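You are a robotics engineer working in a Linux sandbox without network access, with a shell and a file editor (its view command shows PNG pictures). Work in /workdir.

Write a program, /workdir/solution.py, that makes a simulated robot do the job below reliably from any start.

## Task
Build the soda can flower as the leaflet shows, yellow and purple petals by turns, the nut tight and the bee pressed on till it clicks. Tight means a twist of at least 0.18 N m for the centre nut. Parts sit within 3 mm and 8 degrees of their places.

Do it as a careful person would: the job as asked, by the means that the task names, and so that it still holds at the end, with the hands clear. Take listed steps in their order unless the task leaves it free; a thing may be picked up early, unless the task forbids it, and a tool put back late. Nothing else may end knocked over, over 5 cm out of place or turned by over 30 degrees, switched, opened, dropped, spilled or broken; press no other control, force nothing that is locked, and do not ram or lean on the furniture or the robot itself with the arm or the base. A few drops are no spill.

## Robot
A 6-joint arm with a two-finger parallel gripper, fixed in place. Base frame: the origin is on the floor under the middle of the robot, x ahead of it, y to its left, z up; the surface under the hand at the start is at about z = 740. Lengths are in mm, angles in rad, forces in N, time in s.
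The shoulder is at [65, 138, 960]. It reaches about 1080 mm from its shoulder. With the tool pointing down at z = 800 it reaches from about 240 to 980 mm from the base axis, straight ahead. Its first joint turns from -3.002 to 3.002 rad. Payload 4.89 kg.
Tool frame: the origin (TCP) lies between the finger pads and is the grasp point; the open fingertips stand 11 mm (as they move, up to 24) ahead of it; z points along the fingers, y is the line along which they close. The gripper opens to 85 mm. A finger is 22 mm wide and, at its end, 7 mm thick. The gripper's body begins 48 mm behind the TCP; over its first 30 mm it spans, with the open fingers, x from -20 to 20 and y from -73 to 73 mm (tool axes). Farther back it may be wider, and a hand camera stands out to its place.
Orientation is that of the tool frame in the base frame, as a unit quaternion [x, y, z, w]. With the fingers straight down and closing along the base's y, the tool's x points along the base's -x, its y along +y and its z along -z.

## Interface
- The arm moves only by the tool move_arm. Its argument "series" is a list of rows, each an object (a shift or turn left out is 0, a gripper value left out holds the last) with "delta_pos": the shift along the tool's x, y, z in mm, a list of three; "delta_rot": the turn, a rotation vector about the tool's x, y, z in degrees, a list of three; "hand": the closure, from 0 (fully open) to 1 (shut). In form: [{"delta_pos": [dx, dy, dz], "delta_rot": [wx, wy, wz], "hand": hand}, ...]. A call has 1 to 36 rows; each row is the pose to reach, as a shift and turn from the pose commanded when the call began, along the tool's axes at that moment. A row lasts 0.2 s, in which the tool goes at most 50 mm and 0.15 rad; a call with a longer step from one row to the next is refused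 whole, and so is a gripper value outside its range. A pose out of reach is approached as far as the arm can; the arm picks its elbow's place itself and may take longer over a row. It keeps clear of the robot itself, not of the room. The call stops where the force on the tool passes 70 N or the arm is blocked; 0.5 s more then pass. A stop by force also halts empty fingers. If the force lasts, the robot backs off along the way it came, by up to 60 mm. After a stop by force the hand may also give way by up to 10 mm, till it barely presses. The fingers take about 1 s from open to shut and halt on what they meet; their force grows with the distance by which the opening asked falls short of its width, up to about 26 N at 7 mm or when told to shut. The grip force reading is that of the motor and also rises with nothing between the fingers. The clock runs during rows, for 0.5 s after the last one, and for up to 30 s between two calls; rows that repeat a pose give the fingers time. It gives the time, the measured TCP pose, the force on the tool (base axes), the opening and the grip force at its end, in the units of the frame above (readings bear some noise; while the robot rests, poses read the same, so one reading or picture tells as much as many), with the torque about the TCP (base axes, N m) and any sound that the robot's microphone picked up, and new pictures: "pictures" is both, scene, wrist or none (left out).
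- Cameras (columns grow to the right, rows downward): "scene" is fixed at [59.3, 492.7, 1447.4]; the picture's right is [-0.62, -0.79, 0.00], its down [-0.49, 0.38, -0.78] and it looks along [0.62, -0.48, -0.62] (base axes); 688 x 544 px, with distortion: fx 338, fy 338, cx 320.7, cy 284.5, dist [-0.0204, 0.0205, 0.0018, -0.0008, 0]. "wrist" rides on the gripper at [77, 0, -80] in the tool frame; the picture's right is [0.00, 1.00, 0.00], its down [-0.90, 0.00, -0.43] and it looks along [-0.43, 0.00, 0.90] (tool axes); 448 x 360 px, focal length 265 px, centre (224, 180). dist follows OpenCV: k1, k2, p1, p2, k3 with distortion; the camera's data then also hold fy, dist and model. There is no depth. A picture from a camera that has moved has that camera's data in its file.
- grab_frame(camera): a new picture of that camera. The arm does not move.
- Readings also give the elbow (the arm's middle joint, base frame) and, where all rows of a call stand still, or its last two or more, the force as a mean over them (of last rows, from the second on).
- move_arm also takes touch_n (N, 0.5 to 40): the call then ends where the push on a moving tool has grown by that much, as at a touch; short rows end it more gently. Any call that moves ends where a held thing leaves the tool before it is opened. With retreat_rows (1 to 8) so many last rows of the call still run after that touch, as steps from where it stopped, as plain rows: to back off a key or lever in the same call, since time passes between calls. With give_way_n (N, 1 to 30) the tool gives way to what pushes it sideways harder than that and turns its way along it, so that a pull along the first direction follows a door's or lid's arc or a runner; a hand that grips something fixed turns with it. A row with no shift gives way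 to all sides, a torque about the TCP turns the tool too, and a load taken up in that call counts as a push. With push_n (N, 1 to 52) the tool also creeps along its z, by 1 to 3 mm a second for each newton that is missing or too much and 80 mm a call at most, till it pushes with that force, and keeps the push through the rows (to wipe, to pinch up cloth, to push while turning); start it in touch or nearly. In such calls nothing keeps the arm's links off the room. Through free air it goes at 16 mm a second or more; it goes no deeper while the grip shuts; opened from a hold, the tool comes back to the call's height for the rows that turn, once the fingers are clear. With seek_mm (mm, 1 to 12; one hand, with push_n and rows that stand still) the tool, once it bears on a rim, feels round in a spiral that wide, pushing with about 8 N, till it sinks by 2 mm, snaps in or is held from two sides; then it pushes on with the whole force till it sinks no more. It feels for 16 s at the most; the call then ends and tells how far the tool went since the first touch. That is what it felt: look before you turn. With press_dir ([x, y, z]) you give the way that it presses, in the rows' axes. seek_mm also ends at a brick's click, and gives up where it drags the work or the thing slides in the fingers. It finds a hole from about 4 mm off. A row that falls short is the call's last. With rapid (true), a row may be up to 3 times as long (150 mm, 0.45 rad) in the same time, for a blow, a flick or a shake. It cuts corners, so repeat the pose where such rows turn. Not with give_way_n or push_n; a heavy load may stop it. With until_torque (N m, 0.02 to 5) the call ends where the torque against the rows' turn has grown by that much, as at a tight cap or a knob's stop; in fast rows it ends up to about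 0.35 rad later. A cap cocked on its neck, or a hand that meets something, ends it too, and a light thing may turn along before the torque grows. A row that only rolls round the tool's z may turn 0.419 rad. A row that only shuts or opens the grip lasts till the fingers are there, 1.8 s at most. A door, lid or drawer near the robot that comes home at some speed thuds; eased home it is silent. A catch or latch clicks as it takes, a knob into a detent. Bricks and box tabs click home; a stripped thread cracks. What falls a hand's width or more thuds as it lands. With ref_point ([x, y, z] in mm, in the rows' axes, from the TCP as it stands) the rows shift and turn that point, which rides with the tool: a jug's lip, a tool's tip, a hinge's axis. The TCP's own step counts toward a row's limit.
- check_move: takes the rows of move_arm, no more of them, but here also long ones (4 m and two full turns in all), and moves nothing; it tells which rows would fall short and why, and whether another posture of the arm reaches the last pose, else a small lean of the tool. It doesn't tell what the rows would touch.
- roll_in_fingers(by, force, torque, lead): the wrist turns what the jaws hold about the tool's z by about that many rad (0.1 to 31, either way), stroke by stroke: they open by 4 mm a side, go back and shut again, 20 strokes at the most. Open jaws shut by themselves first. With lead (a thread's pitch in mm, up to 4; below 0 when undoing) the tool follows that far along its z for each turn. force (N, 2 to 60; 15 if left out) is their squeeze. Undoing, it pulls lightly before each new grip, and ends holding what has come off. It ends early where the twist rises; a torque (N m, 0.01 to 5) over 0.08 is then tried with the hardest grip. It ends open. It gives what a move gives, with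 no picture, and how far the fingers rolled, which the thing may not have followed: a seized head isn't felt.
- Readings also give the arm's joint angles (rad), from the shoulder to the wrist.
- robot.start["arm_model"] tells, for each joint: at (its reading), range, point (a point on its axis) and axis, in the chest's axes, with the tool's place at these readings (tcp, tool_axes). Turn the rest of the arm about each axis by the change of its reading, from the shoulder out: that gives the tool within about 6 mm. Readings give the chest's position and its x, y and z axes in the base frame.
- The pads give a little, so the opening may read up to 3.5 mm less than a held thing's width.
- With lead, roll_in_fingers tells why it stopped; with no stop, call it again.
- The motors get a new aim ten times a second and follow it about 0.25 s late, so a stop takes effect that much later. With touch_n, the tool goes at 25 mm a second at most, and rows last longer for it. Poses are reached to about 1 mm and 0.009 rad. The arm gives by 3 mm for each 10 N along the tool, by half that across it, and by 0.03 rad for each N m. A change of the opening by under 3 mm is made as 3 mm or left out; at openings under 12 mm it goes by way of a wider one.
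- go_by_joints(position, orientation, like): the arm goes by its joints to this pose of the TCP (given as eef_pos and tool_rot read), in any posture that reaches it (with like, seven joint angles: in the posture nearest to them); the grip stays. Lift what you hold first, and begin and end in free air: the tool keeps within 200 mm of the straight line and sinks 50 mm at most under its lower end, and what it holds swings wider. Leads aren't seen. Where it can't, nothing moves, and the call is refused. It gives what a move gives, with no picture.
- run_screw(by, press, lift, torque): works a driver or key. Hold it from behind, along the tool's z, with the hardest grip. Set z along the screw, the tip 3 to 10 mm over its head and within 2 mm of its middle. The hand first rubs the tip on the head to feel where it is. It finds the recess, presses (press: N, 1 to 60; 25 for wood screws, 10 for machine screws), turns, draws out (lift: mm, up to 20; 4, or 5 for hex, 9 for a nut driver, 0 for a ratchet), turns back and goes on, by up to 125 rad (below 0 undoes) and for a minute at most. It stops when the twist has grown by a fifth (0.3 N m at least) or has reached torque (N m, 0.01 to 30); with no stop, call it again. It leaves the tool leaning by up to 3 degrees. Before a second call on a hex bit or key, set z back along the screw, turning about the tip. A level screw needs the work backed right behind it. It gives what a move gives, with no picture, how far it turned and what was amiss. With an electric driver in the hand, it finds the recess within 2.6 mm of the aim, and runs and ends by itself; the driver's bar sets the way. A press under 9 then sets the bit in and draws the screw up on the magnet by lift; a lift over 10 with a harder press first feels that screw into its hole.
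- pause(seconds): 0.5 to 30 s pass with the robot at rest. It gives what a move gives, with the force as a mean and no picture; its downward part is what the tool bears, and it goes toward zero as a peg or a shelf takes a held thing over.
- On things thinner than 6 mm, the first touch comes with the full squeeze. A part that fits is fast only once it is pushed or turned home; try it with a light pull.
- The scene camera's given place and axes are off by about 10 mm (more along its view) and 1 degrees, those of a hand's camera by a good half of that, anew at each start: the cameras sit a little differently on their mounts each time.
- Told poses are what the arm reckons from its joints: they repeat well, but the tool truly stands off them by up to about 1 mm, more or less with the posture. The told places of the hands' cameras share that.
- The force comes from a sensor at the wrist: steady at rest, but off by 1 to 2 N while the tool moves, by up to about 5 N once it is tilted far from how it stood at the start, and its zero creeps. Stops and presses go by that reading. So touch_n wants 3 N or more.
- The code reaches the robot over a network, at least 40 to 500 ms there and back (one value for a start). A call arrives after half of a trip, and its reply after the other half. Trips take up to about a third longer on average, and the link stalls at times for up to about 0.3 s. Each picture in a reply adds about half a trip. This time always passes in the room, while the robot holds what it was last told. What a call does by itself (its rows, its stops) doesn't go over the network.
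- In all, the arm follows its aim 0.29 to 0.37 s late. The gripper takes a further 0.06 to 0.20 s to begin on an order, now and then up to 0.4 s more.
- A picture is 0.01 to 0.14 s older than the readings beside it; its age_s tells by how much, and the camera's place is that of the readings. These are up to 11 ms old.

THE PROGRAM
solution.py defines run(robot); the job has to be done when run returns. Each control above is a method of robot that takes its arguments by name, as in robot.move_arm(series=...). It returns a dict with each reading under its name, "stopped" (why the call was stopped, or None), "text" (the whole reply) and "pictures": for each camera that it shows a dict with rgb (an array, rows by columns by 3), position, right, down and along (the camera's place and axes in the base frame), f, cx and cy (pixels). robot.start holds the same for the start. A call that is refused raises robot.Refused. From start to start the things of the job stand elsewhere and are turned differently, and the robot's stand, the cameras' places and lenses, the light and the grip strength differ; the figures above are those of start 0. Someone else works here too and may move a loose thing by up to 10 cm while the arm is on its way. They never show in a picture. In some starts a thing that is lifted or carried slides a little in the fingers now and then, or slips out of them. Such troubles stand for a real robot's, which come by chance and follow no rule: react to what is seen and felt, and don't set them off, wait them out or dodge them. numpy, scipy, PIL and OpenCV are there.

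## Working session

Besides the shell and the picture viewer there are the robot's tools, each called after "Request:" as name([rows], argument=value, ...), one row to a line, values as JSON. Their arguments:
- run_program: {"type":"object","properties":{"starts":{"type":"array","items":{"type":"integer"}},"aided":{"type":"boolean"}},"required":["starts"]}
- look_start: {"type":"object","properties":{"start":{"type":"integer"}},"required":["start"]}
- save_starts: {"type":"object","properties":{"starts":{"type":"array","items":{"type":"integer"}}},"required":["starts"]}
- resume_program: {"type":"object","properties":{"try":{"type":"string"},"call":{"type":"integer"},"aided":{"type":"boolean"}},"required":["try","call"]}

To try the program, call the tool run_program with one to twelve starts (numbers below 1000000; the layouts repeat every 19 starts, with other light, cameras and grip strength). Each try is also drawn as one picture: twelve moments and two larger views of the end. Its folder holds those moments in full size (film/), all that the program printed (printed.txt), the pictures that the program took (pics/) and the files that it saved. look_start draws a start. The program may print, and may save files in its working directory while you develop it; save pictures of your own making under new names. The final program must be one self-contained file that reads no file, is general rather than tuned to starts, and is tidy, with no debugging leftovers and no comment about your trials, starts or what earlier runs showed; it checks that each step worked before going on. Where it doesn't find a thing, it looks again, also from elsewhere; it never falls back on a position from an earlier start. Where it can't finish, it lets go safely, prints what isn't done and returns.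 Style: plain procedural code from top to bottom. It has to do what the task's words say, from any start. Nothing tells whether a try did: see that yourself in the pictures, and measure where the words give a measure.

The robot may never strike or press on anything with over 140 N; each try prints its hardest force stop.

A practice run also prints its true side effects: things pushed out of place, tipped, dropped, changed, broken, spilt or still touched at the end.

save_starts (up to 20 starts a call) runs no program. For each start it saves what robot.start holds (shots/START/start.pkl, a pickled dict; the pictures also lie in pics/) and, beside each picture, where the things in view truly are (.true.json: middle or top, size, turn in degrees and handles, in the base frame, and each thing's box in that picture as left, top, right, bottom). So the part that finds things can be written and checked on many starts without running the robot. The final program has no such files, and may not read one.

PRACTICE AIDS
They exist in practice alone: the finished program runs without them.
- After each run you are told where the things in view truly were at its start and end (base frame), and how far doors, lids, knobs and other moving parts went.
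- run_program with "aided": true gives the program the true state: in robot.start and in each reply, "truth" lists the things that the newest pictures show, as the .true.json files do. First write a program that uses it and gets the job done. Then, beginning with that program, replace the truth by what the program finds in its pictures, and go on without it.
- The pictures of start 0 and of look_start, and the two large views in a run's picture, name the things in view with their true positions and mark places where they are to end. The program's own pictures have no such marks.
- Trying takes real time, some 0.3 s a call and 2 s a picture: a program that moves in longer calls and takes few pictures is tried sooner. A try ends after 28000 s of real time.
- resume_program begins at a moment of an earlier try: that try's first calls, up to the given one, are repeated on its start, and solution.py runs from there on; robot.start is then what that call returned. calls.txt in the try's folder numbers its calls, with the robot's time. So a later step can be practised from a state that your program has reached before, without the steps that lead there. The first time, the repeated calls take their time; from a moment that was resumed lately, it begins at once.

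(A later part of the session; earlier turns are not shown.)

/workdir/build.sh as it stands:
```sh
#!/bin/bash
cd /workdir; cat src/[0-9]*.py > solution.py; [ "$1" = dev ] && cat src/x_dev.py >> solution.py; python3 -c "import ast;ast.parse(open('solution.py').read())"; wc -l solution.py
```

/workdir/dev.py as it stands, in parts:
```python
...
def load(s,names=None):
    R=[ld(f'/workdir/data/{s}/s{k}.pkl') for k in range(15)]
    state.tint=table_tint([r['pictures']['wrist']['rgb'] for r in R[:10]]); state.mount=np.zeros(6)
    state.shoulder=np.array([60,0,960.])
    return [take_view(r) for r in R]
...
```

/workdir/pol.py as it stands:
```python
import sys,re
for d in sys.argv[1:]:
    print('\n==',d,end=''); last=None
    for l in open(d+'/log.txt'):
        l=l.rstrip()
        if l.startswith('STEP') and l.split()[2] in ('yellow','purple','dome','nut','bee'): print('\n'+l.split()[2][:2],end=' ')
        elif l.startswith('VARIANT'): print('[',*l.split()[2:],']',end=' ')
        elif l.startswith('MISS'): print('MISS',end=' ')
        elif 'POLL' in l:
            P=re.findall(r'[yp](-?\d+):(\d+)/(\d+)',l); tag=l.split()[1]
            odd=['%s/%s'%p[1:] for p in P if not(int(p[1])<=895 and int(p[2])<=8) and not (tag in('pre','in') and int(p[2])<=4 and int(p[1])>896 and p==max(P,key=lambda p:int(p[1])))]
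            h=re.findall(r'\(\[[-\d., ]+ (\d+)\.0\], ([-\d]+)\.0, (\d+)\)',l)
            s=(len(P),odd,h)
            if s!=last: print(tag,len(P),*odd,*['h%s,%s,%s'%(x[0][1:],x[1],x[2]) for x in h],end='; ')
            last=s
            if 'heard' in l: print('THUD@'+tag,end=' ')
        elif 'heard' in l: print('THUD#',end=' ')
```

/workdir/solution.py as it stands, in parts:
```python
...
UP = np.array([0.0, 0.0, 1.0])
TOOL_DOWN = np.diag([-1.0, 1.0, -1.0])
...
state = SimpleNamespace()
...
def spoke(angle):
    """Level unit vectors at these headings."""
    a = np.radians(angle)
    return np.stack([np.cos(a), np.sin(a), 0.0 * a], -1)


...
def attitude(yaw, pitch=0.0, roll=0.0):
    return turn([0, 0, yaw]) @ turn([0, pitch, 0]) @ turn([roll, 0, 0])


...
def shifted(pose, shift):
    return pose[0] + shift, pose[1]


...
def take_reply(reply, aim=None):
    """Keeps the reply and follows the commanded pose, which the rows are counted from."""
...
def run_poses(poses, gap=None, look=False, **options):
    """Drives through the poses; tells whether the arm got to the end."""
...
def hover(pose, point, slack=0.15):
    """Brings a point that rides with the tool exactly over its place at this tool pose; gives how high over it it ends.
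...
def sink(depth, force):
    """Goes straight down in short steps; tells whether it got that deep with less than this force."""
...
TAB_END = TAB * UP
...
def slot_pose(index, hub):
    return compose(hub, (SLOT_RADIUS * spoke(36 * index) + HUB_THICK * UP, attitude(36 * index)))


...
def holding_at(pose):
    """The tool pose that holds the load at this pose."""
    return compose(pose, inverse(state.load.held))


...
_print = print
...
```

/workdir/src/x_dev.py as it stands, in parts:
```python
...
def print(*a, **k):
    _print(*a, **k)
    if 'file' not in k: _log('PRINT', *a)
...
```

```bash
cd /workdir && cat src/x_res.py res.sh; grep -n "STEP" runs/037_start8/log.txt | tail -6; awk '/STEP 9 purple/{f=1} f' runs/037_start8/log.txt | sed -n 1,75p | cut -c1-170 | grep -v "fit[0-9]" | tail -48; python3 pol.py runs/038_start* 2>&1 | cut -c1-150 | head -70
```

```text
def show(tag, r=None):
    r = r or state.robot.r.grab_frame(camera='wrist')
    _print(tag, r.get('wrist_force', ''), ' '.join('%s%d/%d' % ('h%d:' % t['yaw'] if 'hub' in t['name'] else '', t['centre'][2], t['tilt']) for t in r.get('truth', []) if 'petal' in t['name'] or 'hub' in t['name']), *[l for l in r['text'].split('\n') if l.startswith('heard')])
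def where(seat):
    rel = compose(inverse(seat), compose(tool_pose(), state.load.held))
    return _r(rel[0] + rel[1] @ (TAB * (-1, 0, 1)), 2) + _r(_ypr(rel[1]))
def _run(robot):
    import glob
    vars(state).update(_pk.load(open(sorted(glob.glob('/workdir/runs/025_start44/ck*'))[-1], 'rb')))
    state.robot = robot
    take_reply(robot.pause(seconds=0.5))
    part = state.load = state.loose.pop([p.kind for p in state.loose].index('purple'))
    part.held = part.gripped = np.array([-0.2, 0, 30.0]), TOOL_DOWN @ Rotation.from_euler('ZYX', (-0.2, 0, 0.2), degrees=True).as_matrix()
    move(shifted(state.aim, 12 * UP), step=6); show('lifted')
    views = []
    for height in (46, 42, 38):
        views = line_up(shifted(slot_pose(3, hub_pose()), height * UP), views)
    seat = slot_pose(3, hub_pose())
    variant(part, seat)
    _print(where(seat), state.reply['wrist_force']); show('in')
    set_gap(19, look=True); show('open', state.reply); show('poll')
def dip(part, seat, tilt, x, z):
    heel, R = TAB * (-1, 0, 1), attitude(0, -tilt)
    dipped = compose(seat, (np.array([x, 0, z]) - R @ heel, R))
    ease_down(holding_at(dipped), part.held[0] + part.held[1] @ heel, 1.3 - z, seat[1], (0.25, 0.13))
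#!/bin/bash
cd /workdir; ./build.sh dev >/dev/null; cat src/x_res.py >> solution.py; printf "def variant(part, seat):\n    $1\n" >> solution.py
718:STEP 1 purple #402
787:STEP 1 purple #446
845:STEP 1 purple #479
917:STEP dome dome #523
952:STEP nut nut #542
984:STEP bee bee #560

== runs/038_start0up 0 h92,-67,0; 
ye [ s0 (-0.10 0.09 -11.03) + ] in 1 h92,-67,0; 
ye [ s4 (0.09 -0.05 -10.54) + ] in 2 h92,-67,0; 
ye [ s8 (0.09 0.27 -10.48) + ] in 3 h92,-67,0; 
ye [ s2 (0.06 -0.02 -10.74) + ] in 4 h92,-67,0; 
ye [ s6 (0.05 0.18 -10.52) - ] in 5 h92,-67,0; 
pu x 5 h92,-68,0; x 5 896/1 897/2 897/1 896/1 h92,-66,1; x 5 893/19 h92,-67,0; x 5 894/16 h92,-67,0; x 5 894/16 h92,-68,0; x 5 894/16 h92,-67,0; x 5 8
== runs/038_start12up 0 h92,-137,0; 
ye [ s2 (0.45 -0.08 -10.86) + ] in 1 896/1 h92,-138,0; up 1 h92,-138,0; 
ye [ s8 (-0.01 -0.20 -10.44) - ] in 2 h92,-138,0; 
ye [ s6 (-0.26 -0.15 -11.03) - ] in 3 h92,-138,0; 
ye [ s0 (-0.05 0.02 -10.16) - ] in 4 h92,-137,0; 
ye [ s4 (0.18 0.11 -10.52) - ] in 5 h92,-137,0; 
pu THUD# x 4 908/90 h92,-138,0; x 4 907/90 h92,-139,0; THUD# x 3 907/90 h92,-142,0; x 3 908/90 h92,-142,0; x 3 907/90 h92,-144,0; x 3 907/90 h92,-143,
== runs/038_start13up 0 h92,-78,0; 
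ye [ s0 (0.20 0.11 -10.85) + ] in 1 896/1 h92,-78,0; up 1 h92,-78,0; 
ye [ s4 (0.09 0.25 -11.10) + ] in 2 896/1 h92,-79,0; up 2 h92,-79,0; 
ye [ s8 (0.16 -0.13 -10.32) - ] in 3 h92,-78,0; 
ye [ s6 (-0.24 0.14 -11.10) - ] in 4 h92,-77,0; 
ye [ s2 (-0.18 0.30 -10.70) - ] in 5 h92,-77,0; 
pu x 5 897/1 896/1 h92,-78,0; THUD# x 4 901/6 896/9 811/48 h92,-80,1; THUD@x THUD# x 2 h92,-81,0; x 2 h92,-82,0; x 2 h92,-81,0; x 2 h92,-83,0; x 2 h92
== runs/038_start24up 0 h92,-35,0; 
ye [ s8 (0.14 -0.25 -10.33) - ] in 1 h92,-35,0; 
ye [ s4 (0.05 -0.08 -10.56) - ] in 2 h92,-35,0; 
ye [ s0 (-0.14 -0.12 -11.15) - ] in 3 h92,-34,0; 
ye [ s2 (0.23 0.05 -11.43) + ] in 4 h92,-34,0; 
ye [ s6 (-0.05 0.06 -10.82) - ] in 5 h92,-34,0; 
pu THUD# x 4 897/1 h92,-32,1; THUD@x x 4 897/2 899/5 896/2 h93,-32,0; x 3 910/163 h92,-26,0; x 3 909/160 897/8 h93,-26,4; x 3 910/162 h92,-26,0; x 3 9
== runs/038_start29up 0 h92,-72,0; 
ye [ s2 (0.27 0.27 -10.44) + ] in 1 h92,-72,0; 
ye [ s8 (0.04 -0.13 -10.75) + ] in 2 h92,-72,0; 
ye [ s4 (-0.19 0.14 -10.64) + ] in 3 h92,-72,0; 
ye [ s6 (0.07 0.28 -10.71) - ] in 4 h92,-72,0; 
ye [ s0 (0.03 0.27 -10.67) - ] in 5 h92,-72,0; 
pu x 4 910/90 h92,-72,0; x 4 910/90 h92,-73,0; x 4 898/57 897/3 h93,-74,2; x 4 896/4 897/57 898/2 h93,-75,3; x 4 903/68 h92,-75,0; x 4 898/56 897/3 h9
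== runs/038_start31THUD# up 0 h92,-174,0; 
ye [ s2 (0.01 -0.05 -11.14) + ] in 1 h92,-175,0; 
ye [ s8 (0.29 -0.10 -10.43) - ] in 2 h92,-175,0; 
ye [ s6 (0.29 0.09 -11.19) - ] in 3 h92,-175,0; 
ye [ s0 (-0.13 0.20 -11.32) - ] in 4 h92,-175,0; 
ye [ s4 (-0.07 -0.28 -11.04) - ] in 5 h92,-174,0; 
pu THUD# THUD# x 3 896/1 896/3 896/1 h93,-176,1; x 3 h92,-175,0; THUD# x 2 h92,-177,0; x 2 h93,-176,4; x 2 h92,-176,0; 
== runs/038_start4up 0 h92,101,0; 
ye [ s6 (0.49 0.41 -10.69) - ] in 1 h92,102,0; 
ye [ s0 (-0.19 0.13 -10.78) + ] in 2 h92,102,0; 
ye [ s4 (0.05 0.24 -10.70) - ] in 3 h92,101,0; 
ye [ s8 (-0.30 -0.10 -10.97) - ] in 4 h92,101,0; 
ye [ s2 (0.00 0.14 -10.69) - ] in 5 h92,102,0; 
pu THUD# x 4 h92,102,0; x 4 897/3 896/3 897/3 h93,104,2; THUD# x 3 h92,103,0; x 3 h92,103,1; x 3 h92,104,0; x 3 h92,105,0; x 3 h92,106,0; x 3 895/9 h9
== runs/038_start44THUD# up 0 h92,23,0; 
ye [ s0 (-0.03 0.26 -10.89) + ] in 1 h92,23,0; 
ye [ s6 (0.08 -0.22 -11.11) + ] in 2 h92,23,0; 
ye [ s4 (-0.10 0.21 -10.18) - ] in 3 h92,24,0; 
ye 
ye [ s8 (0.00 -0.06 -10.98) + ] in 4 h92,24,0; 
ye [ s2 (0.06 0.27 -10.41) - ] in 5 h92,24,0; 
pu THUD# x 3 913/22 896/11 h92,24,0; x 3 912/22 896/11 h92,24,0; x 3 h92,22,0; x 3 897/3 h93,22,3; x 3 h92,22,0; x 3 896/5 h93,22,4; x 3 h92,22,0; x 3
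== runs/038_start53up 0 h92,-72,0; 
ye [ s0 (0.01 -0.06 -11.14) + ] in 1 896/1 h92,-72,0; up 1 h92,-72,0; 
ye [ s4 (-0.16 -0.12 -10.21) + ] in 2 896/1 h92,-72,0; up 2 h92,-72,0; 
ye [ s8 (-0.01 0.07 -10.97) - ] in 3 h92,-72,0; 
ye [ s6 (0.11 -0.13 -10.41) - ] in 4 h92,-71,0; 
ye [ s2 (0.05 0.07 -11.16) + ] in 5 896/1 h92,-71,0; up 5 h92,-71,0; 
pu x 6 910/1 h92,-71,0; x 6 897/1 h92,-71,0; x 6 910/1 h92,-71,0; x 6 909/0 h92,-71,0; x 6 896/5 897/4 901/2 904/0 h93,-70,4; x 6 915/0 h92,-70,0; x 6
== runs/038_start8up 0 h92,-83,0; 
ye [ s0 (-0.13 0.07 -10.70) + ] in 1 h92,-83,0; 
ye [ s6 (0.04 0.09 -10.89) - ] in 2 h92,-82,0; 
ye [ s2 (0.08 0.10 -11.45) + ] in 3 896/2 h92,-83,0; up 3 h92,-83,0; 
ye [ s4 (0.12 -0.25 -11.45) + ] in 4 h92,-83,0; 
```

```bash
cd /workdir && cat > t47.py <<'E'
import re,sys,glob,pickle
import numpy as np
for d in sorted(glob.glob('runs/038_start*')):
    try: cyc=pickle.load(open(d+'/cyc.pkl','rb'))
    except Exception: continue
    L=open(d+'/log.txt').read().split('\n'); polls=[]
    for l in L:
        if 'POLL x' in l:
            polls.append([(int(y),int(z),int(t)) for c,y,z,t in re.findall(r'([yp])(-?\d+):(\d+)/(\d+)',l) if c=='y'])
        if l.startswith('CYCLE') and 'fail' not in l:
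            w=l.split(); A,B,C=polls; polls=[]; c=cyc[int(w[1])]
            a=np.degrees(np.arctan2(c['hub'][1][1,0],c['hub'][1][0,0]))+36*c['index']
            clean=all(893<=z<=896 and t<=7 for y,z,t in A)
            seated=lambda P:[p for p in P if 889<=p[1]<=901 and p[2]<=12]
            lost=[p for p in seated(A) if not any(abs((p[0]-q[0]+180)%360-180)<14 for q in seated(C))]
            rel=lambda p:round(((p[0]-a+180)%360-180)/36,1)
            if clean and (lost or len(A)>=5): print(d[-7:],w[1],w[3:6],'slide',np.round(c['held'][0]-c['gripped'][0],1),'seated',sorted(round(rel(p)) for p in A),'lost',[round(rel(p)) for p in lost], 'Blost',len(A)-len(seated(B)))
E
python3 t47.py; sed -n 845,916p runs/037_start8/log.txt | grep -v "fit[0-9]" | cut -c1-150 | tail -42; ls runs/037_start8/ck*
```

```text
_start0 0 ['0', '-0.9', '1'] slide [-0.4 -0.   0. ] seated [-5, -3, -1, 1, 3] lost [] Blost 0
_start0 1 ['0', '-0.9', '0'] slide [-0.4 -0.   0. ] seated [-3, -1, 1, 3, 5] lost [] Blost 0
_start0 2 ['0', '0', '1'] slide [-0.4 -0.   0. ] seated [-5, -3, -1, 1, 3] lost [] Blost 0
_start0 3 ['0', '0.9', '1'] slide [-0.4 -0.   0. ] seated [-3, -1, 1, 3, 5] lost [5] Blost 0
start12 0 ['0', '-0.55', '0'] slide [-0.5  0.  -0.2] seated [-5, -3, -1, 1, 3] lost [-3, 1] Blost 2
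start13 0 ['0.9', '0', '1'] slide [-0.1  0.1 -0. ] seated [-5, -3, -1, 1, 3] lost [] Blost 0
start13 1 ['0', '-0.55', '1'] slide [-0.3  0.2 -0.1] seated [-3, -1, 1, 3, 5] lost [3, -3] Blost 0
start13 12 ['0', '-0.9', '1'] slide [-0.1  0.1 -0. ] seated [-5, 1] lost [-5] Blost 0
start24 0 ['0', '0.9', '1'] slide [-0.1 -0.   0. ] seated [-3, -1, 1, 3, 5] lost [-3] Blost 1
start29 0 ['-0.9', '0', '0'] slide [-0.1  0.   0. ] seated [-3, -1, 1, 3, 5] lost [-3, 5] Blost 2
start31 0 ['0', '-0.9', '0'] slide [ 0.2 -0.1  0.2] seated [-3, -1, 1, 3, 5] lost [1, 3] Blost 2
start31 3 ['0', '0', '1'] slide [ 0.2 -0.1  0.2] seated [-3, -1, 1] lost [1] Blost 1
_start4 0 ['0', '0.55', '0'] slide [-0.1  0.3 -0. ] seated [-3, -1, 1, 3, 5] lost [-1] Blost 1
_start4 2 ['0', '0.9', '1'] slide [-0.1  0.3 -0. ] seated [-3, -1, 1, 3] lost [-3] Blost 0
start44 0 ['-0.9', '0', '1'] slide [-0.2  0.2 -0. ] seated [-5, -3, -1, 1, 3] lost [3, -1, 1] Blost 3
start44 10 ['0', '0', '0'] slide [-0.2  0.3  0. ] seated [-5, -1, 3] lost [-5] Blost 1
start44 12 ['0', '0.55', '1'] slide [-0.2  0.3  0. ] seated [1, 5] lost [1] Blost 1
start53 0 ['0', '0', '1'] slide [-0.2 -0.1 -0. ] seated [-5, -3, -1, 1, 3] lost [] Blost 0
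start53 1 ['-0.9', '0', '0'] slide [-0.2 -0.1 -0. ] seated [-3, -1, 1, 3, 5] lost [] Blost 0
start53 2 ['0', '-0.55', '1'] slide [-0.2 -0.1  0. ] seated [-5, -3, -1, 1, 3] lost [-3, 1, -1] Blost 0
    #496 973s move  (660.0 -100.8 969.4) (-29 1 -0) F (-0.4 -0.7 0.0) g 12.8  
    #497 974s move  (660.0 -100.8 969.5) (-29 1 -0) F (-0.2 -1.1 0.0) g 12.8 PIC 
  held after  (0.1 -0.0 32.2)(89.6 -0.2 -0.6) 0.38 0.74
  track True (657.2 -150.3 878.4)(24.9 0.0 0.0) truth slotted  (657.0 -150.0 892.0) yaw -83.0 tilt 0
    #498 975s move  (698.0 -122.8 969.4) (-29 1 -0) F (-0.5 -0.9 -0.6) g 12.8  
    #499 976s move  (697.9 -122.7 969.5) (-29 1 -0) F (-0.6 -1.1 -0.3) g 12.8 PIC 
  held after  (0.1 -0.0 32.2)(89.6 -0.2 -0.6) 0.60 0.74
  track True (657.0 -150.2 878.3)(25.0 0.0 0.0) truth slotted  (657.0 -150.0 892.0) yaw -83.0 tilt 0
    #500 978s move  (678.3 -112.1 956.6) (-29 1 -0) F (-0.1 -1.1 0.2) g 12.8  
    #501 980s move  (678.3 -112.0 956.7) (-29 1 -0) F (-0.3 -1.1 0.5) g 12.8 PIC 
  held after  (0.1 -0.0 32.2)(89.6 -0.2 -0.6) 0.34 0.74
  track True (657.0 -150.1 878.3)(24.8 0.0 0.0) truth slotted  (657.0 -150.0 892.0) yaw -83.0 tilt 0
    #502 981s move  (679.0 -111.4 944.1) (-29 1 -0) F (-0.3 -1.3 0.4) g 12.8  
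    #503 983s move  (679.1 -111.6 937.8) (-29 1 -0) F (-0.3 -0.9 0.2) g 12.8  
    #504 985s move  (679.4 -111.8 938.2) (-29 1 -0) F (-0.4 -1.8 0.1) g 12.8  
    #505 987s move  (678.5 -112.0 937.8) (-29 1 -0) F (-0.3 -1.1 0.1) g 12.8  
    #506 989s move  (678.7 -111.6 938.1) (-29 1 -0) F (0.0 -1.4 0.0) g 12.8  
    #507 991s move  (679.4 -112.0 938.6) (-29 1 -0) F (-0.8 -0.8 -0.1) g 12.8  
    #508 992s move  (679.3 -111.8 937.9) (-29 1 -0) F (-0.5 -1.3 -0.4) g 12.8  
    #509 994s move  (678.4 -111.3 938.3) (-29 1 -0) F (0.0 -0.9 -0.2) g 12.8  
    #510 996s move  (679.4 -112.1 937.8) (-29 1 -0) F (-0.4 -1.8 -0.3) g 12.8  
    #511 998s move  (679.0 -111.5 938.4) (-29 1 -0) F (-0.9 -1.3 -0.3) g 12.8  
    #512 1000s move  (678.9 -111.8 937.7) (-29 1 -0) F (-0.8 -1.5 -0.2) g 12.8  
    #513 1001s move  (678.8 -111.9 935.8) (-29 1 -0) F (-0.5 -0.8 0.2) g 12.8  
    #514 1002s move  (679.2 -111.7 933.8) (-29 1 -0) F (0.1 -1.0 -0.2) g 12.8  
    #515 1004s move  (679.1 -111.8 931.8) (-29 1 -0) F (-0.5 -0.7 0.0) g 12.8  
    #516 1005s move  (679.2 -111.9 929.7) (-29 1 -0) F (-0.4 -0.9 -0.7) g 12.8  
    #517 1006s move  (678.9 -112.0 927.9) (-29 1 -0) F (-0.2 -1.0 0.1) g 12.8  
    #518 1007s move  (679.1 -111.7 925.5) (-29 1 -0) F (-0.4 -1.3 0.2) g 12.8  
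VARIANT 0 s1 (0.16 -0.01 -10.78) +
    #519 1008s move  (679.1 -111.8 925.5) (-29 1 -0) F (-0.2 -1.1 0.6) g 12.8 PIC 
   POLL in 1008.5 y168:894/5 y-48:894/5 y24:895/1 y98:895/1 y-120:895/1 p62:897/1 p-157:895/1 [([657.0, -150.0, 892.0], -84.0, 0)]
 let_go
    #520 1010s move  (679.0 -111.8 925.6) (-29 1 0) F (-0.2 -1.3 0.1) g 18.4  
    #521 1012s move  (679.2 -112.1 955.8) (-29 1 0) F (-0.6 -1.4 -0.7) g 18.4 PIC 
   POLL up 1011.9 y168:894/5 y-48:894/5 y24:895/1 y98:895/1 y-120:895/1 p62:895/1 p-157:895/1 [([657.0, -150.0, 892.0], -84.0, 0)]
 find_flower
    #522 1014s move  (649.8 -137.7 984.8) (-60 -6 0) F (-0.1 -1.1 -0.6) g 85.1 PIC 
    #523 1018s move  (646.4 -159.1 985.2) (40 -6 -0) F (-0.8 -0.8 -0.8) g 85.1 PIC 
  track True (656.9 -150.0 878.3)(21.5 0.0 0.0) truth slotted  (657.0 -150.0 892.0) yaw -84.0 tilt 0
  slots ypypypypyp
   POLL wait 1018.5 y168:894/5 y-48:894/5 y24:895/1 y98:895/1 y-120:895/1 p62:895/1 p-157:895/1 [([657.0, -150.0, 892.0], -84.0, 0)]
runs/037_start8/ck022.pkl
runs/037_start8/ck040.pkl
runs/037_start8/ck058.pkl
runs/037_start8/ck075.pkl
runs/037_start8/ck092.pkl
runs/037_start8/ck112.pkl
runs/037_start8/ck131.pkl
runs/037_start8/ck151.pkl
runs/037_start8/ck185.pkl
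runs/037_start8/ck223.pkl
runs/037_start8/ck265.pkl
runs/037_start8/ck300.pkl
runs/037_start8/ck333.pkl
runs/037_start8/ck363.pkl
runs/037_start8/ck402.pkl
runs/037_start8/ck446.pkl
runs/037_start8/ck479.pkl
runs/037_start8/ck523.pkl
runs/037_start8/ck542.pkl
runs/037_start8/ck560.pkl
```

```bash
cd /workdir
cat > src/x_res2.py <<'E'

def brief(r):
    P = [t for t in r.get('truth', []) if 'petal' in t['name']]
    return ' '.join('%d/%d' % (t['centre'][2] % 100, t['tilt']) if t['centre'][2] > 850 else 'OUT' for t in P) + ''.join(' h%d/%d' % (t['yaw'], t['tilt']) for t in r.get('truth', []) if 'hub' in t['name'])
def calm(r):
    P = [t for t in r.get('truth', []) if 'petal' in t['name']]
    return len(P) >= 7 and all(892 <= t['centre'][2] <= 897 and t['tilt'] < 8 for t in P if not (t['name'][0] == 'p' and abs(t['yaw'] - 62) < 15))
def pic():
    run_poses([state.aim], look=True); return state.reply
def glide(depth, speed):
    n = int(np.ceil(abs(depth) / speed / 0.2))
    for b in range(0, n, 36):
        m = min(36, n - b)
        run_poses([shifted(state.aim, -depth / n * (k + 1) * UP) for k in range(m)])
def _run(robot):
    q = open('/workdir/queue.txt').read().split('\n'); open('/workdir/queue.txt', 'w').write('\n'.join(q[1:]))
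    vars(state).update(_pk.load(open('/workdir/runs/037_start8/ck479.pkl', 'rb')))
    state.robot = robot
    take_reply(robot.pause(seconds=0.5))
    part = state.load = state.loose.pop([p.kind for p in state.loose].index('purple'))
    part.held = part.gripped = np.array([0.1, 0, 32.2]), TOOL_DOWN @ Rotation.from_euler('ZYX', (89.6, -0.2, -0.6), degrees=True).as_matrix()
    _print(q[0]); eval(q[0])
def seat_at(dr, dt):
    return shifted(slot_pose(1, (np.array([657.0, -150.1, 878.3]), attitude(24.6 + np.degrees(dt / 44)))), dr * spoke(60.6))
def over(dr, dt, h=13.5):
    part = state.load
    return h + hover(holding_at(shifted(seat_at(dr, dt), h * UP)), part.held[0] + part.held[1] @ TAB_END, 0.15)
def cycles(speed, first, step, count=6, radial=0):
    for k in range(count):
        h = over(radial, first + k * step)
        sink(h - 1.2, 9) if speed == 0 else glide(h - 1.2, speed)
        B = pic()
        glide(1.2 - h, speed * 2 or 10)
        C = pic()
        _print(k, brief(B), '' if brief(B).split()[:5] == brief(C).split()[:5] else '> ' + brief(C))
        if not calm(C): break
E
./build.sh dev; cat src/x_res2.py >> solution.py
printf 'cycles(0.5, 0.55, 0.3)\ncycles(0.5, -0.55, -0.3)\ncycles(0, 0.55, 0.3)\n' > queue.txt
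```

```text
1702 solution.py
```

Request:
resume_program(try="037_start8", call=501, aided=true)

```text
start 8: the program ran to its end; ended at 1305 s after 82 calls; force stops 0; side effects: flower purple0 is still touched; picture: runs/039_start8/film.png
truly, at the start (base frame, mm): stem stand middle [657.0, -150.0, 837.0], turned 91.0 degrees; bamboo spacer middle [450.0, -165.0, 748.0], turned 148.0 degrees; collar with leaves middle [792.0, -527.0, 747.0], turned -162.0 degrees; bamboo spacer middle [500.0, -326.0, 748.0], turned -83.0 degrees; collar with leaves middle [839.0, -411.0, 747.0], turned 0.0 degrees; bamboo spacer middle [377.0, -300.0, 748.0], turned 44.0 degrees; five-pointed calyx middle [563.0, -500.0, 748.0], turned -82.0 degrees; slotted hub middle [597.0, -332.0, 753.0], turned -100.0 degrees; can bottom dome middle [408.0, -79.0, 748.0], turned 156.0 degrees; yellow petal middle [376.0, 196.0, 743.0], turned 142.0 degrees; yellow petal middle [554.0, 197.0, 761.0], turned 0.0 degrees; yellow petal middle [457.0, 203.0, 743.0], turned 91.0 degrees; yellow petal middle [554.0, 113.0, 761.0], turned 0.0 degrees; yellow petal middle [447.0, 35.0, 743.0], turned -62.0 degrees; purple petal middle [663.0, 230.0, 761.0], turned 0.0 degrees; purple petal middle [663.0, 188.0, 761.0], turned 0.0 degrees
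truly, at the end (base frame, mm): stem stand middle [657.0, -151.0, 837.0], turned 91.0 degrees; collar with leaves middle [656.0, -151.0, 842.0], turned 166.0 degrees; collar with leaves middle [656.0, -151.0, 814.0], turned -9.0 degrees; slotted hub middle [657.0, -150.0, 892.0], turned -82.0 degrees; can bottom dome middle [408.0, -79.0, 748.0], turned 156.0 degrees; yellow petal middle [582.0, -138.0, 894.0], turned 170.0 degrees; yellow petal middle [710.0, -205.0, 894.0], turned -46.0 degrees; yellow petal middle [724.0, -117.0, 895.0], turned 26.0 degrees; yellow petal middle [645.0, -76.0, 895.0], turned 100.0 degrees; yellow petal middle [621.0, -217.0, 895.0], turned -118.0 degrees; purple petal middle [691.0, -83.0, 909.0], turned 64.0 degrees; purple petal middle [589.0, -183.0, 895.0], turned -155.0 degrees; purple petal middle [667.0, -225.0, 895.0], turned -83.0 degrees; purple petal middle [604.0, -96.0, 895.0], turned 134.0 degrees; purple petal middle [731.0, -162.0, 895.0], turned -9.0 degrees; centre nut middle [571.0, -7.0, 747.0], turned 99.0 degrees
cycles(0.5, 0.55, 0.3)
0 94/5 94/5 95/1 95/1 95/1 97/2 95/1 h-83/0 
1 94/5 94/5 95/1 95/1 95/1 96/1 95/1 h-83/0 
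2 94/5 94/5 95/1 95/1 95/1 97/1 95/1 h-83/0 
3 94/5 94/5 95/1 95/1 95/1 97/1 95/1 h-83/0 
4 94/5 94/5 95/1 95/1 95/1 97/1 95/1 h-82/0 
5 94/5 94/5 95/1 95/1 95/1 97/2 95/1 h-82/0 
calls 82 time 1305.1
```

Request:
resume_program(try="037_start8", call=501, aided=true)

```text
start 8: the program ran to its end; ended at 1306 s after 83 calls; force stops 0; side effects: flower purple0 is still touched; picture: runs/040_start8/film.png
truly, at the start (base frame, mm): stem stand middle [657.0, -150.0, 837.0], turned 91.0 degrees; bamboo spacer middle [450.0, -165.0, 748.0], turned 148.0 degrees; collar with leaves middle [792.0, -527.0, 747.0], turned -162.0 degrees; bamboo spacer middle [500.0, -326.0, 748.0], turned -83.0 degrees; collar with leaves middle [839.0, -411.0, 747.0], turned 0.0 degrees; bamboo spacer middle [377.0, -300.0, 748.0], turned 44.0 degrees; five-pointed calyx middle [563.0, -500.0, 748.0], turned -82.0 degrees; slotted hub middle [597.0, -332.0, 753.0], turned -100.0 degrees; can bottom dome middle [408.0, -79.0, 748.0], turned 156.0 degrees; yellow petal middle [376.0, 196.0, 743.0], turned 142.0 degrees; yellow petal middle [554.0, 197.0, 761.0], turned 0.0 degrees; yellow petal middle [457.0, 203.0, 743.0], turned 91.0 degrees; yellow petal middle [554.0, 113.0, 761.0], turned 0.0 degrees; yellow petal middle [447.0, 35.0, 743.0], turned -62.0 degrees; purple petal middle [663.0, 230.0, 761.0], turned 0.0 degrees; purple petal middle [663.0, 188.0, 761.0], turned 0.0 degrees
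truly, at the end (base frame, mm): stem stand middle [657.0, -151.0, 837.0], turned 91.0 degrees; collar with leaves middle [656.0, -151.0, 842.0], turned 164.0 degrees; collar with leaves middle [656.0, -151.0, 814.0], turned -10.0 degrees; slotted hub middle [657.0, -150.0, 892.0], turned -87.0 degrees; can bottom dome middle [408.0, -79.0, 748.0], turned 156.0 degrees; yellow petal middle [583.0, -131.0, 894.0], turned 165.0 degrees; yellow petal middle [705.0, -210.0, 894.0], turned -51.0 degrees; yellow petal middle [727.0, -123.0, 895.0], turned 21.0 degrees; yellow petal middle [652.0, -75.0, 895.0], turned 95.0 degrees; yellow petal middle [616.0, -213.0, 895.0], turned -123.0 degrees; purple petal middle [697.0, -86.0, 909.0], turned 59.0 degrees; purple petal middle [587.0, -177.0, 895.0], turned -160.0 degrees; purple petal middle [660.0, -226.0, 895.0], turned -88.0 degrees; purple petal middle [609.0, -92.0, 895.0], turned 129.0 degrees; purple petal middle [730.0, -169.0, 895.0], turned -14.0 degrees; centre nut middle [571.0, -7.0, 747.0], turned 99.0 degrees
cycles(0.5, -0.55, -0.3)
0 94/5 94/5 95/1 95/1 95/1 98/2 95/1 95/1 95/1 95/1 h-85/0 
1 94/5 94/5 95/1 95/1 95/1 97/1 95/1 95/1 95/1 95/1 h-86/0 
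2 94/5 94/5 95/1 95/1 95/1 97/1 95/1 95/1 95/1 95/1 h-86/0 
3 94/5 94/5 95/1 95/1 95/1 97/1 95/1 95/1 95/1 95/1 h-86/0 
4 94/5 94/5 95/1 95/1 95/1 97/1 95/1 95/1 95/1 95/1 h-87/0 
5 94/5 94/5 95/1 95/1 95/1 98/1 95/1 95/1 95/1 95/1 h-87/0 
calls 83 time 1306.2
```

Request:
resume_program(try="037_start8", call=501, aided=true)

```text
start 8: the program ran to its end; ended at 1102 s after 83 calls; force stops 0; side effects: flower purple0 is still touched; picture: runs/041_start8/film.png
truly, at the start (base frame, mm): stem stand middle [657.0, -150.0, 837.0], turned 91.0 degrees; bamboo spacer middle [450.0, -165.0, 748.0], turned 148.0 degrees; collar with leaves middle [792.0, -527.0, 747.0], turned -162.0 degrees; bamboo spacer middle [500.0, -326.0, 748.0], turned -83.0 degrees; collar with leaves middle [839.0, -411.0, 747.0], turned 0.0 degrees; bamboo spacer middle [377.0, -300.0, 748.0], turned 44.0 degrees; five-pointed calyx middle [563.0, -500.0, 748.0], turned -82.0 degrees; slotted hub middle [597.0, -332.0, 753.0], turned -100.0 degrees; can bottom dome middle [408.0, -79.0, 748.0], turned 156.0 degrees; yellow petal middle [376.0, 196.0, 743.0], turned 142.0 degrees; yellow petal middle [554.0, 197.0, 761.0], turned 0.0 degrees; yellow petal middle [457.0, 203.0, 743.0], turned 91.0 degrees; yellow petal middle [554.0, 113.0, 761.0], turned 0.0 degrees; yellow petal middle [447.0, 35.0, 743.0], turned -62.0 degrees; purple petal middle [663.0, 230.0, 761.0], turned 0.0 degrees; purple petal middle [663.0, 188.0, 761.0], turned 0.0 degrees
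truly, at the end (base frame, mm): stem stand middle [657.0, -151.0, 837.0], turned 91.0 degrees; collar with leaves middle [656.0, -151.0, 842.0], turned 165.0 degrees; collar with leaves middle [656.0, -151.0, 814.0], turned -9.0 degrees; slotted hub middle [657.0, -150.0, 892.0], turned -82.0 degrees; can bottom dome middle [408.0, -79.0, 748.0], turned 156.0 degrees; yellow petal middle [582.0, -138.0, 894.0], turned 170.0 degrees; yellow petal middle [710.0, -205.0, 894.0], turned -46.0 degrees; yellow petal middle [725.0, -117.0, 895.0], turned 26.0 degrees; yellow petal middle [646.0, -76.0, 895.0], turned 99.0 degrees; yellow petal middle [621.0, -217.0, 895.0], turned -118.0 degrees; purple petal middle [691.0, -83.0, 909.0], turned 65.0 degrees; purple petal middle [589.0, -183.0, 895.0], turned -155.0 degrees; purple petal middle [667.0, -225.0, 895.0], turned -83.0 degrees; purple petal middle [604.0, -96.0, 895.0], turned 134.0 degrees; purple petal middle [731.0, -163.0, 895.0], turned -9.0 degrees; centre nut middle [571.0, -7.0, 747.0], turned 99.0 degrees
cycles(0, 0.55, 0.3)
0 94/5 94/5 95/1 95/1 95/1 97/2 95/1 95/1 95/1 95/1 h-84/0 
1 94/5 94/5 95/1 95/1 95/1 96/1 95/1 95/1 95/1 95/1 h-84/0 
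2 94/5 94/5 95/1 95/1 95/1 97/1 95/1 95/1 95/1 95/1 h-83/0 
3 94/5 94/5 95/1 95/1 95/1 97/1 95/1 95/1 95/1 95/1 h-83/0 
4 94/5 94/5 95/1 95/1 95/1 97/1 95/1 95/1 95/1 95/1 h-82/0 
5 94/5 94/5 94/2 94/2 96/0 96/2 96/1 96/1 95/2 95/2 h-82/1 > 94/5 94/5 95/1 95/1 95/1 9/2 95/1 95/1 95/1 95/1 h-82/0
calls 83 time 1101.8
```

```bash
cd /workdir && sed -i 's/def brief(r):/def brief(r):\n    global BASE/; s/^    return . .\.join(.%d\/%d. % (t\[.centre.\]\[2\] % 100, t\[.tilt.\]) if t\[.centre.\]\[2\] > 850 else .OUT. for t in P) +/    return "".join("X" if not 889 < t["centre"][2] < 903 else "o" if t["centre"][2] == 894 and 4 <= t["tilt"] <= 6 else "i" if t["centre"][2] == 895 and t["tilt"] <= 2 else "~" for t in P) +/' src/x_res2.py && sed -i "s/_print(k, brief(B), .*/_print(k, brief(B), brief(C), end=' | ')/" src/x_res2.py && ./build.sh dev && cat src/x_res2.py >> solution.py && printf 'cycles(0, 1.0, 0.65, 10)\ncycles(0, -1.0, -0.65, 10)\ncycles(0.5, 1.0, 0.65, 10)\ncycles(0.5, -1.0, -0.65, 10)\n' > queue.txt; head -8 src/x_res2.py
```

```text
1702 solution.py

def brief(r):
    global BASE
    P = [t for t in r.get('truth', []) if 'petal' in t['name']]
    return "".join("X" if not 889 < t["centre"][2] < 903 else "o" if t["centre"][2] == 894 and 4 <= t["tilt"] <= 6 else "i" if t["centre"][2] == 895 and t["tilt"] <= 2 else "~" for t in P) + ''.join(' h%d/%d' % (t['yaw'], t['tilt']) for t in r.get('truth', []) if 'hub' in t['name'])
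def calm(r):
    P = [t for t in r.get('truth', []) if 'petal' in t['name']]
    return len(P) >= 7 and all(892 <= t['centre'][2] <= 897 and t['tilt'] < 8 for t in P if not (t['name'][0] == 'p' and abs(t['yaw'] - 62) < 15))
```

Request:
resume_program(try="037_start8", call=501, aided=true)

```text
start 8: the program ran to its end; ended at 1186 s after 139 calls; force stops 0; side effects: flower purple0 is still touched; picture: runs/042_start8/film.png
truly, at the start (base frame, mm): stem stand middle [657.0, -150.0, 837.0], turned 91.0 degrees; bamboo spacer middle [450.0, -165.0, 748.0], turned 148.0 degrees; collar with leaves middle [792.0, -527.0, 747.0], turned -162.0 degrees; bamboo spacer middle [500.0, -326.0, 748.0], turned -83.0 degrees; collar with leaves middle [839.0, -411.0, 747.0], turned 0.0 degrees; bamboo spacer middle [377.0, -300.0, 748.0], turned 44.0 degrees; five-pointed calyx middle [563.0, -500.0, 748.0], turned -82.0 degrees; slotted hub middle [597.0, -332.0, 753.0], turned -100.0 degrees; can bottom dome middle [408.0, -79.0, 748.0], turned 156.0 degrees; yellow petal middle [376.0, 196.0, 743.0], turned 142.0 degrees; yellow petal middle [554.0, 197.0, 761.0], turned 0.0 degrees; yellow petal middle [457.0, 203.0, 743.0], turned 91.0 degrees; yellow petal middle [554.0, 113.0, 761.0], turned 0.0 degrees; yellow petal middle [447.0, 35.0, 743.0], turned -62.0 degrees; purple petal middle [663.0, 230.0, 761.0], turned 0.0 degrees; purple petal middle [663.0, 188.0, 761.0], turned 0.0 degrees
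truly, at the end (base frame, mm): stem stand middle [657.0, -151.0, 837.0], turned 91.0 degrees; collar with leaves middle [656.0, -151.0, 842.0], turned 167.0 degrees; collar with leaves middle [656.0, -151.0, 814.0], turned -8.0 degrees; slotted hub middle [657.0, -150.0, 892.0], turned -76.0 degrees; can bottom dome middle [408.0, -79.0, 748.0], turned 156.0 degrees; yellow petal middle [581.0, -146.0, 894.0], turned 176.0 degrees; yellow petal middle [715.0, -199.0, 894.0], turned -40.0 degrees; yellow petal middle [721.0, -110.0, 895.0], turned 32.0 degrees; yellow petal middle [638.0, -77.0, 895.0], turned 104.0 degrees; yellow petal middle [629.0, -220.0, 895.0], turned -112.0 degrees; purple petal middle [683.0, -79.0, 910.0], turned 71.0 degrees; purple petal middle [593.0, -190.0, 895.0], turned -148.0 degrees; purple petal middle [675.0, -223.0, 895.0], turned -77.0 degrees; purple petal middle [599.0, -102.0, 895.0], turned 140.0 degrees; purple petal middle [732.0, -155.0, 895.0], turned -3.0 degrees; centre nut middle [571.0, -7.0, 747.0], turned 99.0 degrees
cycles(0, 1.0, 0.65, 10)
0 ooiii~iiii h-83/0 ooiiiXiiii h-83/0 | 1 ooiii~iiii h-82/0 ooiiiXiiii h-82/0 | 2 ooiii~iiii h-82/0 ooiiiXiiii h-82/0 | 3 ooiii~iiii h-81/0 ooiiiXiiii h-81/0 | 4 ooiii~i~ii h-80/0 ooiiiXiiii h-80/0 | 5 ooiii~iiii h-79/0 ooiiiXiiii h-79/0 | 6 ooiii~iiii h-79/0 ooiiiXiiii h-79/0 | 7 ooiii~iiii h-77/0 ooiiiXiiii h-77/0 | 8 ooiii~iiii h-76/0 ooiiiXiiii h-76/0 | 9 ooiii~iiii h-76/0 ooiiiXiiii h-76/0 | calls 139 time 1185.3
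```

Request:
resume_program(try="037_start8", call=501, aided=true)

```text
start 8: the program ran to its end; ended at 1213 s after 154 calls; force stops 0; side effects: flower purple0 is still touched; picture: runs/043_start8/film.png
truly, at the start (base frame, mm): stem stand middle [657.0, -150.0, 837.0], turned 91.0 degrees; bamboo spacer middle [450.0, -165.0, 748.0], turned 148.0 degrees; collar with leaves middle [792.0, -527.0, 747.0], turned -162.0 degrees; bamboo spacer middle [500.0, -326.0, 748.0], turned -83.0 degrees; collar with leaves middle [839.0, -411.0, 747.0], turned 0.0 degrees; bamboo spacer middle [377.0, -300.0, 748.0], turned 44.0 degrees; five-pointed calyx middle [563.0, -500.0, 748.0], turned -82.0 degrees; slotted hub middle [597.0, -332.0, 753.0], turned -100.0 degrees; can bottom dome middle [408.0, -79.0, 748.0], turned 156.0 degrees; yellow petal middle [376.0, 196.0, 743.0], turned 142.0 degrees; yellow petal middle [554.0, 197.0, 761.0], turned 0.0 degrees; yellow petal middle [457.0, 203.0, 743.0], turned 91.0 degrees; yellow petal middle [554.0, 113.0, 761.0], turned 0.0 degrees; yellow petal middle [447.0, 35.0, 743.0], turned -62.0 degrees; purple petal middle [663.0, 230.0, 761.0], turned 0.0 degrees; purple petal middle [663.0, 188.0, 761.0], turned 0.0 degrees
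truly, at the end (base frame, mm): stem stand middle [657.0, -151.0, 837.0], turned 91.0 degrees; bamboo spacer middle [656.0, -150.0, 800.0], turned 179.0 degrees; collar with leaves middle [657.0, -151.0, 842.0], turned 163.0 degrees; collar with leaves middle [656.0, -151.0, 814.0], turned -11.0 degrees; slotted hub middle [657.0, -150.0, 892.0], turned -93.0 degrees; can bottom dome middle [408.0, -79.0, 748.0], turned 156.0 degrees; yellow petal middle [586.0, -123.0, 894.0], turned 159.0 degrees; yellow petal middle [698.0, -214.0, 894.0], turned -57.0 degrees; yellow petal middle [730.0, -131.0, 895.0], turned 15.0 degrees; yellow petal middle [660.0, -75.0, 895.0], turned 89.0 degrees; yellow petal middle [609.0, -209.0, 895.0], turned -129.0 degrees; purple petal middle [704.0, -91.0, 910.0], turned 53.0 degrees; purple petal middle [584.0, -170.0, 895.0], turned -166.0 degrees; purple petal middle [653.0, -226.0, 895.0], turned -94.0 degrees; purple petal middle [616.0, -87.0, 895.0], turned 123.0 degrees; purple petal middle [728.0, -177.0, 895.0], turned -20.0 degrees
cycles(0, -1.0, -0.65, 10)
0 ooiii~iiii h-86/0 ooiiiXiiii h-86/0 | 1 ooiii~iiii h-87/0 ooiiiXiiii h-87/0 | 2 ooiii~iiii h-87/0 ooiiiXiiii h-87/0 | 3 ooiii~iiii h-88/0 ooiiiXiiii h-88/0 | 4 ooiii~iiii h-89/0 ooiiiXiiii h-89/0 | 5 ooiii~iiii h-90/0 ooiiiXiiii h-90/0 | 6 ooiii~iiii h-90/0 ooiiiXiiii h-91/0 | 7 ooiii~iiii h-91/0 ooiiiXiiii h-92/0 | 8 ooiii~iiii h-92/0 ooiiiXiiii h-92/0 | 9 ooiii~iiii h-93/0 ooiiiXiiii h-93/0 | calls 154 time 1213.1
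```

Request:
resume_program(try="037_start8", call=501, aided=true)

```text
start 8: the program ran to its end; ended at 1536 s after 142 calls; force stops 0; side effects: flower purple0 is still touched; picture: runs/044_start8/film.png
truly, at the start (base frame, mm): stem stand middle [657.0, -150.0, 837.0], turned 91.0 degrees; bamboo spacer middle [450.0, -165.0, 748.0], turned 148.0 degrees; collar with leaves middle [792.0, -527.0, 747.0], turned -162.0 degrees; bamboo spacer middle [500.0, -326.0, 748.0], turned -83.0 degrees; collar with leaves middle [839.0, -411.0, 747.0], turned 0.0 degrees; bamboo spacer middle [377.0, -300.0, 748.0], turned 44.0 degrees; five-pointed calyx middle [563.0, -500.0, 748.0], turned -82.0 degrees; slotted hub middle [597.0, -332.0, 753.0], turned -100.0 degrees; can bottom dome middle [408.0, -79.0, 748.0], turned 156.0 degrees; yellow petal middle [376.0, 196.0, 743.0], turned 142.0 degrees; yellow petal middle [554.0, 197.0, 761.0], turned 0.0 degrees; yellow petal middle [457.0, 203.0, 743.0], turned 91.0 degrees; yellow petal middle [554.0, 113.0, 761.0], turned 0.0 degrees; yellow petal middle [447.0, 35.0, 743.0], turned -62.0 degrees; purple petal middle [663.0, 230.0, 761.0], turned 0.0 degrees; purple petal middle [663.0, 188.0, 761.0], turned 0.0 degrees
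truly, at the end (base frame, mm): stem stand middle [657.0, -151.0, 837.0], turned 91.0 degrees; collar with leaves middle [656.0, -151.0, 842.0], turned 167.0 degrees; collar with leaves middle [656.0, -151.0, 814.0], turned -8.0 degrees; slotted hub middle [657.0, -150.0, 892.0], turned -76.0 degrees; can bottom dome middle [408.0, -79.0, 748.0], turned 156.0 degrees; yellow petal middle [581.0, -145.0, 894.0], turned 176.0 degrees; yellow petal middle [715.0, -199.0, 894.0], turned -40.0 degrees; yellow petal middle [721.0, -110.0, 895.0], turned 32.0 degrees; yellow petal middle [638.0, -77.0, 895.0], turned 105.0 degrees; yellow petal middle [628.0, -220.0, 895.0], turned -112.0 degrees; purple petal middle [683.0, -80.0, 909.0], turned 72.0 degrees; purple petal middle [593.0, -190.0, 895.0], turned -148.0 degrees; purple petal middle [675.0, -223.0, 895.0], turned -77.0 degrees; purple petal middle [599.0, -102.0, 895.0], turned 140.0 degrees; purple petal middle [732.0, -155.0, 895.0], turned -3.0 degrees; centre nut middle [571.0, -7.0, 747.0], turned 99.0 degrees
cycles(0.5, 1.0, 0.65, 10)
0 ooiii~iiii h-83/0 ooiiiXiiii h-83/0 | 1 ooiii~iiii h-83/0 ooiiiXiiii h-83/0 | 2 ooiii~iiii h-81/0 ooiiiXiiii h-81/0 | 3 ooiii~iiii h-81/0 ooiiiXiiii h-80/0 | 4 ooiii~iiii h-80/0 ooiiiXiiii h-80/0 | 5 ooiii~iiii h-79/0 ooiiiXiiii h-79/0 | 6 ooiii~iiii h-78/0 ooiiiXiiii h-77/0 | 7 ooiii~iiii h-77/0 ooiiiXiiii h-77/0 | 8 ooiii~iiii h-77/0 ooiiiXiiii h-77/0 | 9 ooiii~iiii h-76/0 ooiiiXiiii h-76/0 | calls 142 time 1535.4
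```

Request:
resume_program(try="037_start8", call=501, aided=true)

```text
start 8: the program ran to its end; ended at 1531 s after 141 calls; force stops 0; side effects: flower purple0 is still touched; picture: runs/045_start8/film.png
truly, at the start (base frame, mm): stem stand middle [657.0, -150.0, 837.0], turned 91.0 degrees; bamboo spacer middle [450.0, -165.0, 748.0], turned 148.0 degrees; collar with leaves middle [792.0, -527.0, 747.0], turned -162.0 degrees; bamboo spacer middle [500.0, -326.0, 748.0], turned -83.0 degrees; collar with leaves middle [839.0, -411.0, 747.0], turned 0.0 degrees; bamboo spacer middle [377.0, -300.0, 748.0], turned 44.0 degrees; five-pointed calyx middle [563.0, -500.0, 748.0], turned -82.0 degrees; slotted hub middle [597.0, -332.0, 753.0], turned -100.0 degrees; can bottom dome middle [408.0, -79.0, 748.0], turned 156.0 degrees; yellow petal middle [376.0, 196.0, 743.0], turned 142.0 degrees; yellow petal middle [554.0, 197.0, 761.0], turned 0.0 degrees; yellow petal middle [457.0, 203.0, 743.0], turned 91.0 degrees; yellow petal middle [554.0, 113.0, 761.0], turned 0.0 degrees; yellow petal middle [447.0, 35.0, 743.0], turned -62.0 degrees; purple petal middle [663.0, 230.0, 761.0], turned 0.0 degrees; purple petal middle [663.0, 188.0, 761.0], turned 0.0 degrees
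truly, at the end (base frame, mm): stem stand middle [657.0, -151.0, 837.0], turned 91.0 degrees; bamboo spacer middle [656.0, -150.0, 800.0], turned 178.0 degrees; collar with leaves middle [657.0, -151.0, 842.0], turned 163.0 degrees; collar with leaves middle [656.0, -151.0, 814.0], turned -11.0 degrees; slotted hub middle [657.0, -150.0, 892.0], turned -93.0 degrees; can bottom dome middle [408.0, -79.0, 748.0], turned 156.0 degrees; yellow petal middle [586.0, -123.0, 894.0], turned 159.0 degrees; yellow petal middle [698.0, -214.0, 894.0], turned -57.0 degrees; yellow petal middle [730.0, -131.0, 895.0], turned 15.0 degrees; yellow petal middle [661.0, -75.0, 895.0], turned 88.0 degrees; yellow petal middle [609.0, -208.0, 895.0], turned -129.0 degrees; purple petal middle [704.0, -91.0, 908.0], turned 53.0 degrees; purple petal middle [584.0, -169.0, 895.0], turned -166.0 degrees; purple petal middle [652.0, -225.0, 895.0], turned -94.0 degrees; purple petal middle [616.0, -87.0, 895.0], turned 123.0 degrees; purple petal middle [728.0, -177.0, 895.0], turned -20.0 degrees
cycles(0.5, -1.0, -0.65, 10)
0 ooiii~iiii h-86/0 ooiiiXiiii h-86/0 | 1 ooiii~iiii h-87/0 ooiiiXiiii h-87/0 | 2 ooiii~iiii h-87/0 ooiiiXiiii h-87/0 | 3 ooiii~iiii h-88/0 ooiiiXiiii h-88/0 | 4 ooiii~iiii h-89/0 ooiiiXiiii h-89/0 | 5 ooiii~~~ii h-90/0 ooiiiXiiii h-90/0 | 6 ooiii~iiii h-91/0 ooiiiXiiii h-91/0 | 7 ooiii~iiii h-91/0 ooiiiXiiii h-91/0 | 8 ooiii~iiii h-93/0 ooiiiXiiii h-93/0 | 9 ooiii~iiii h-93/0 ooiiiXiiii h-93/0 | calls 141 time 1530.9
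```

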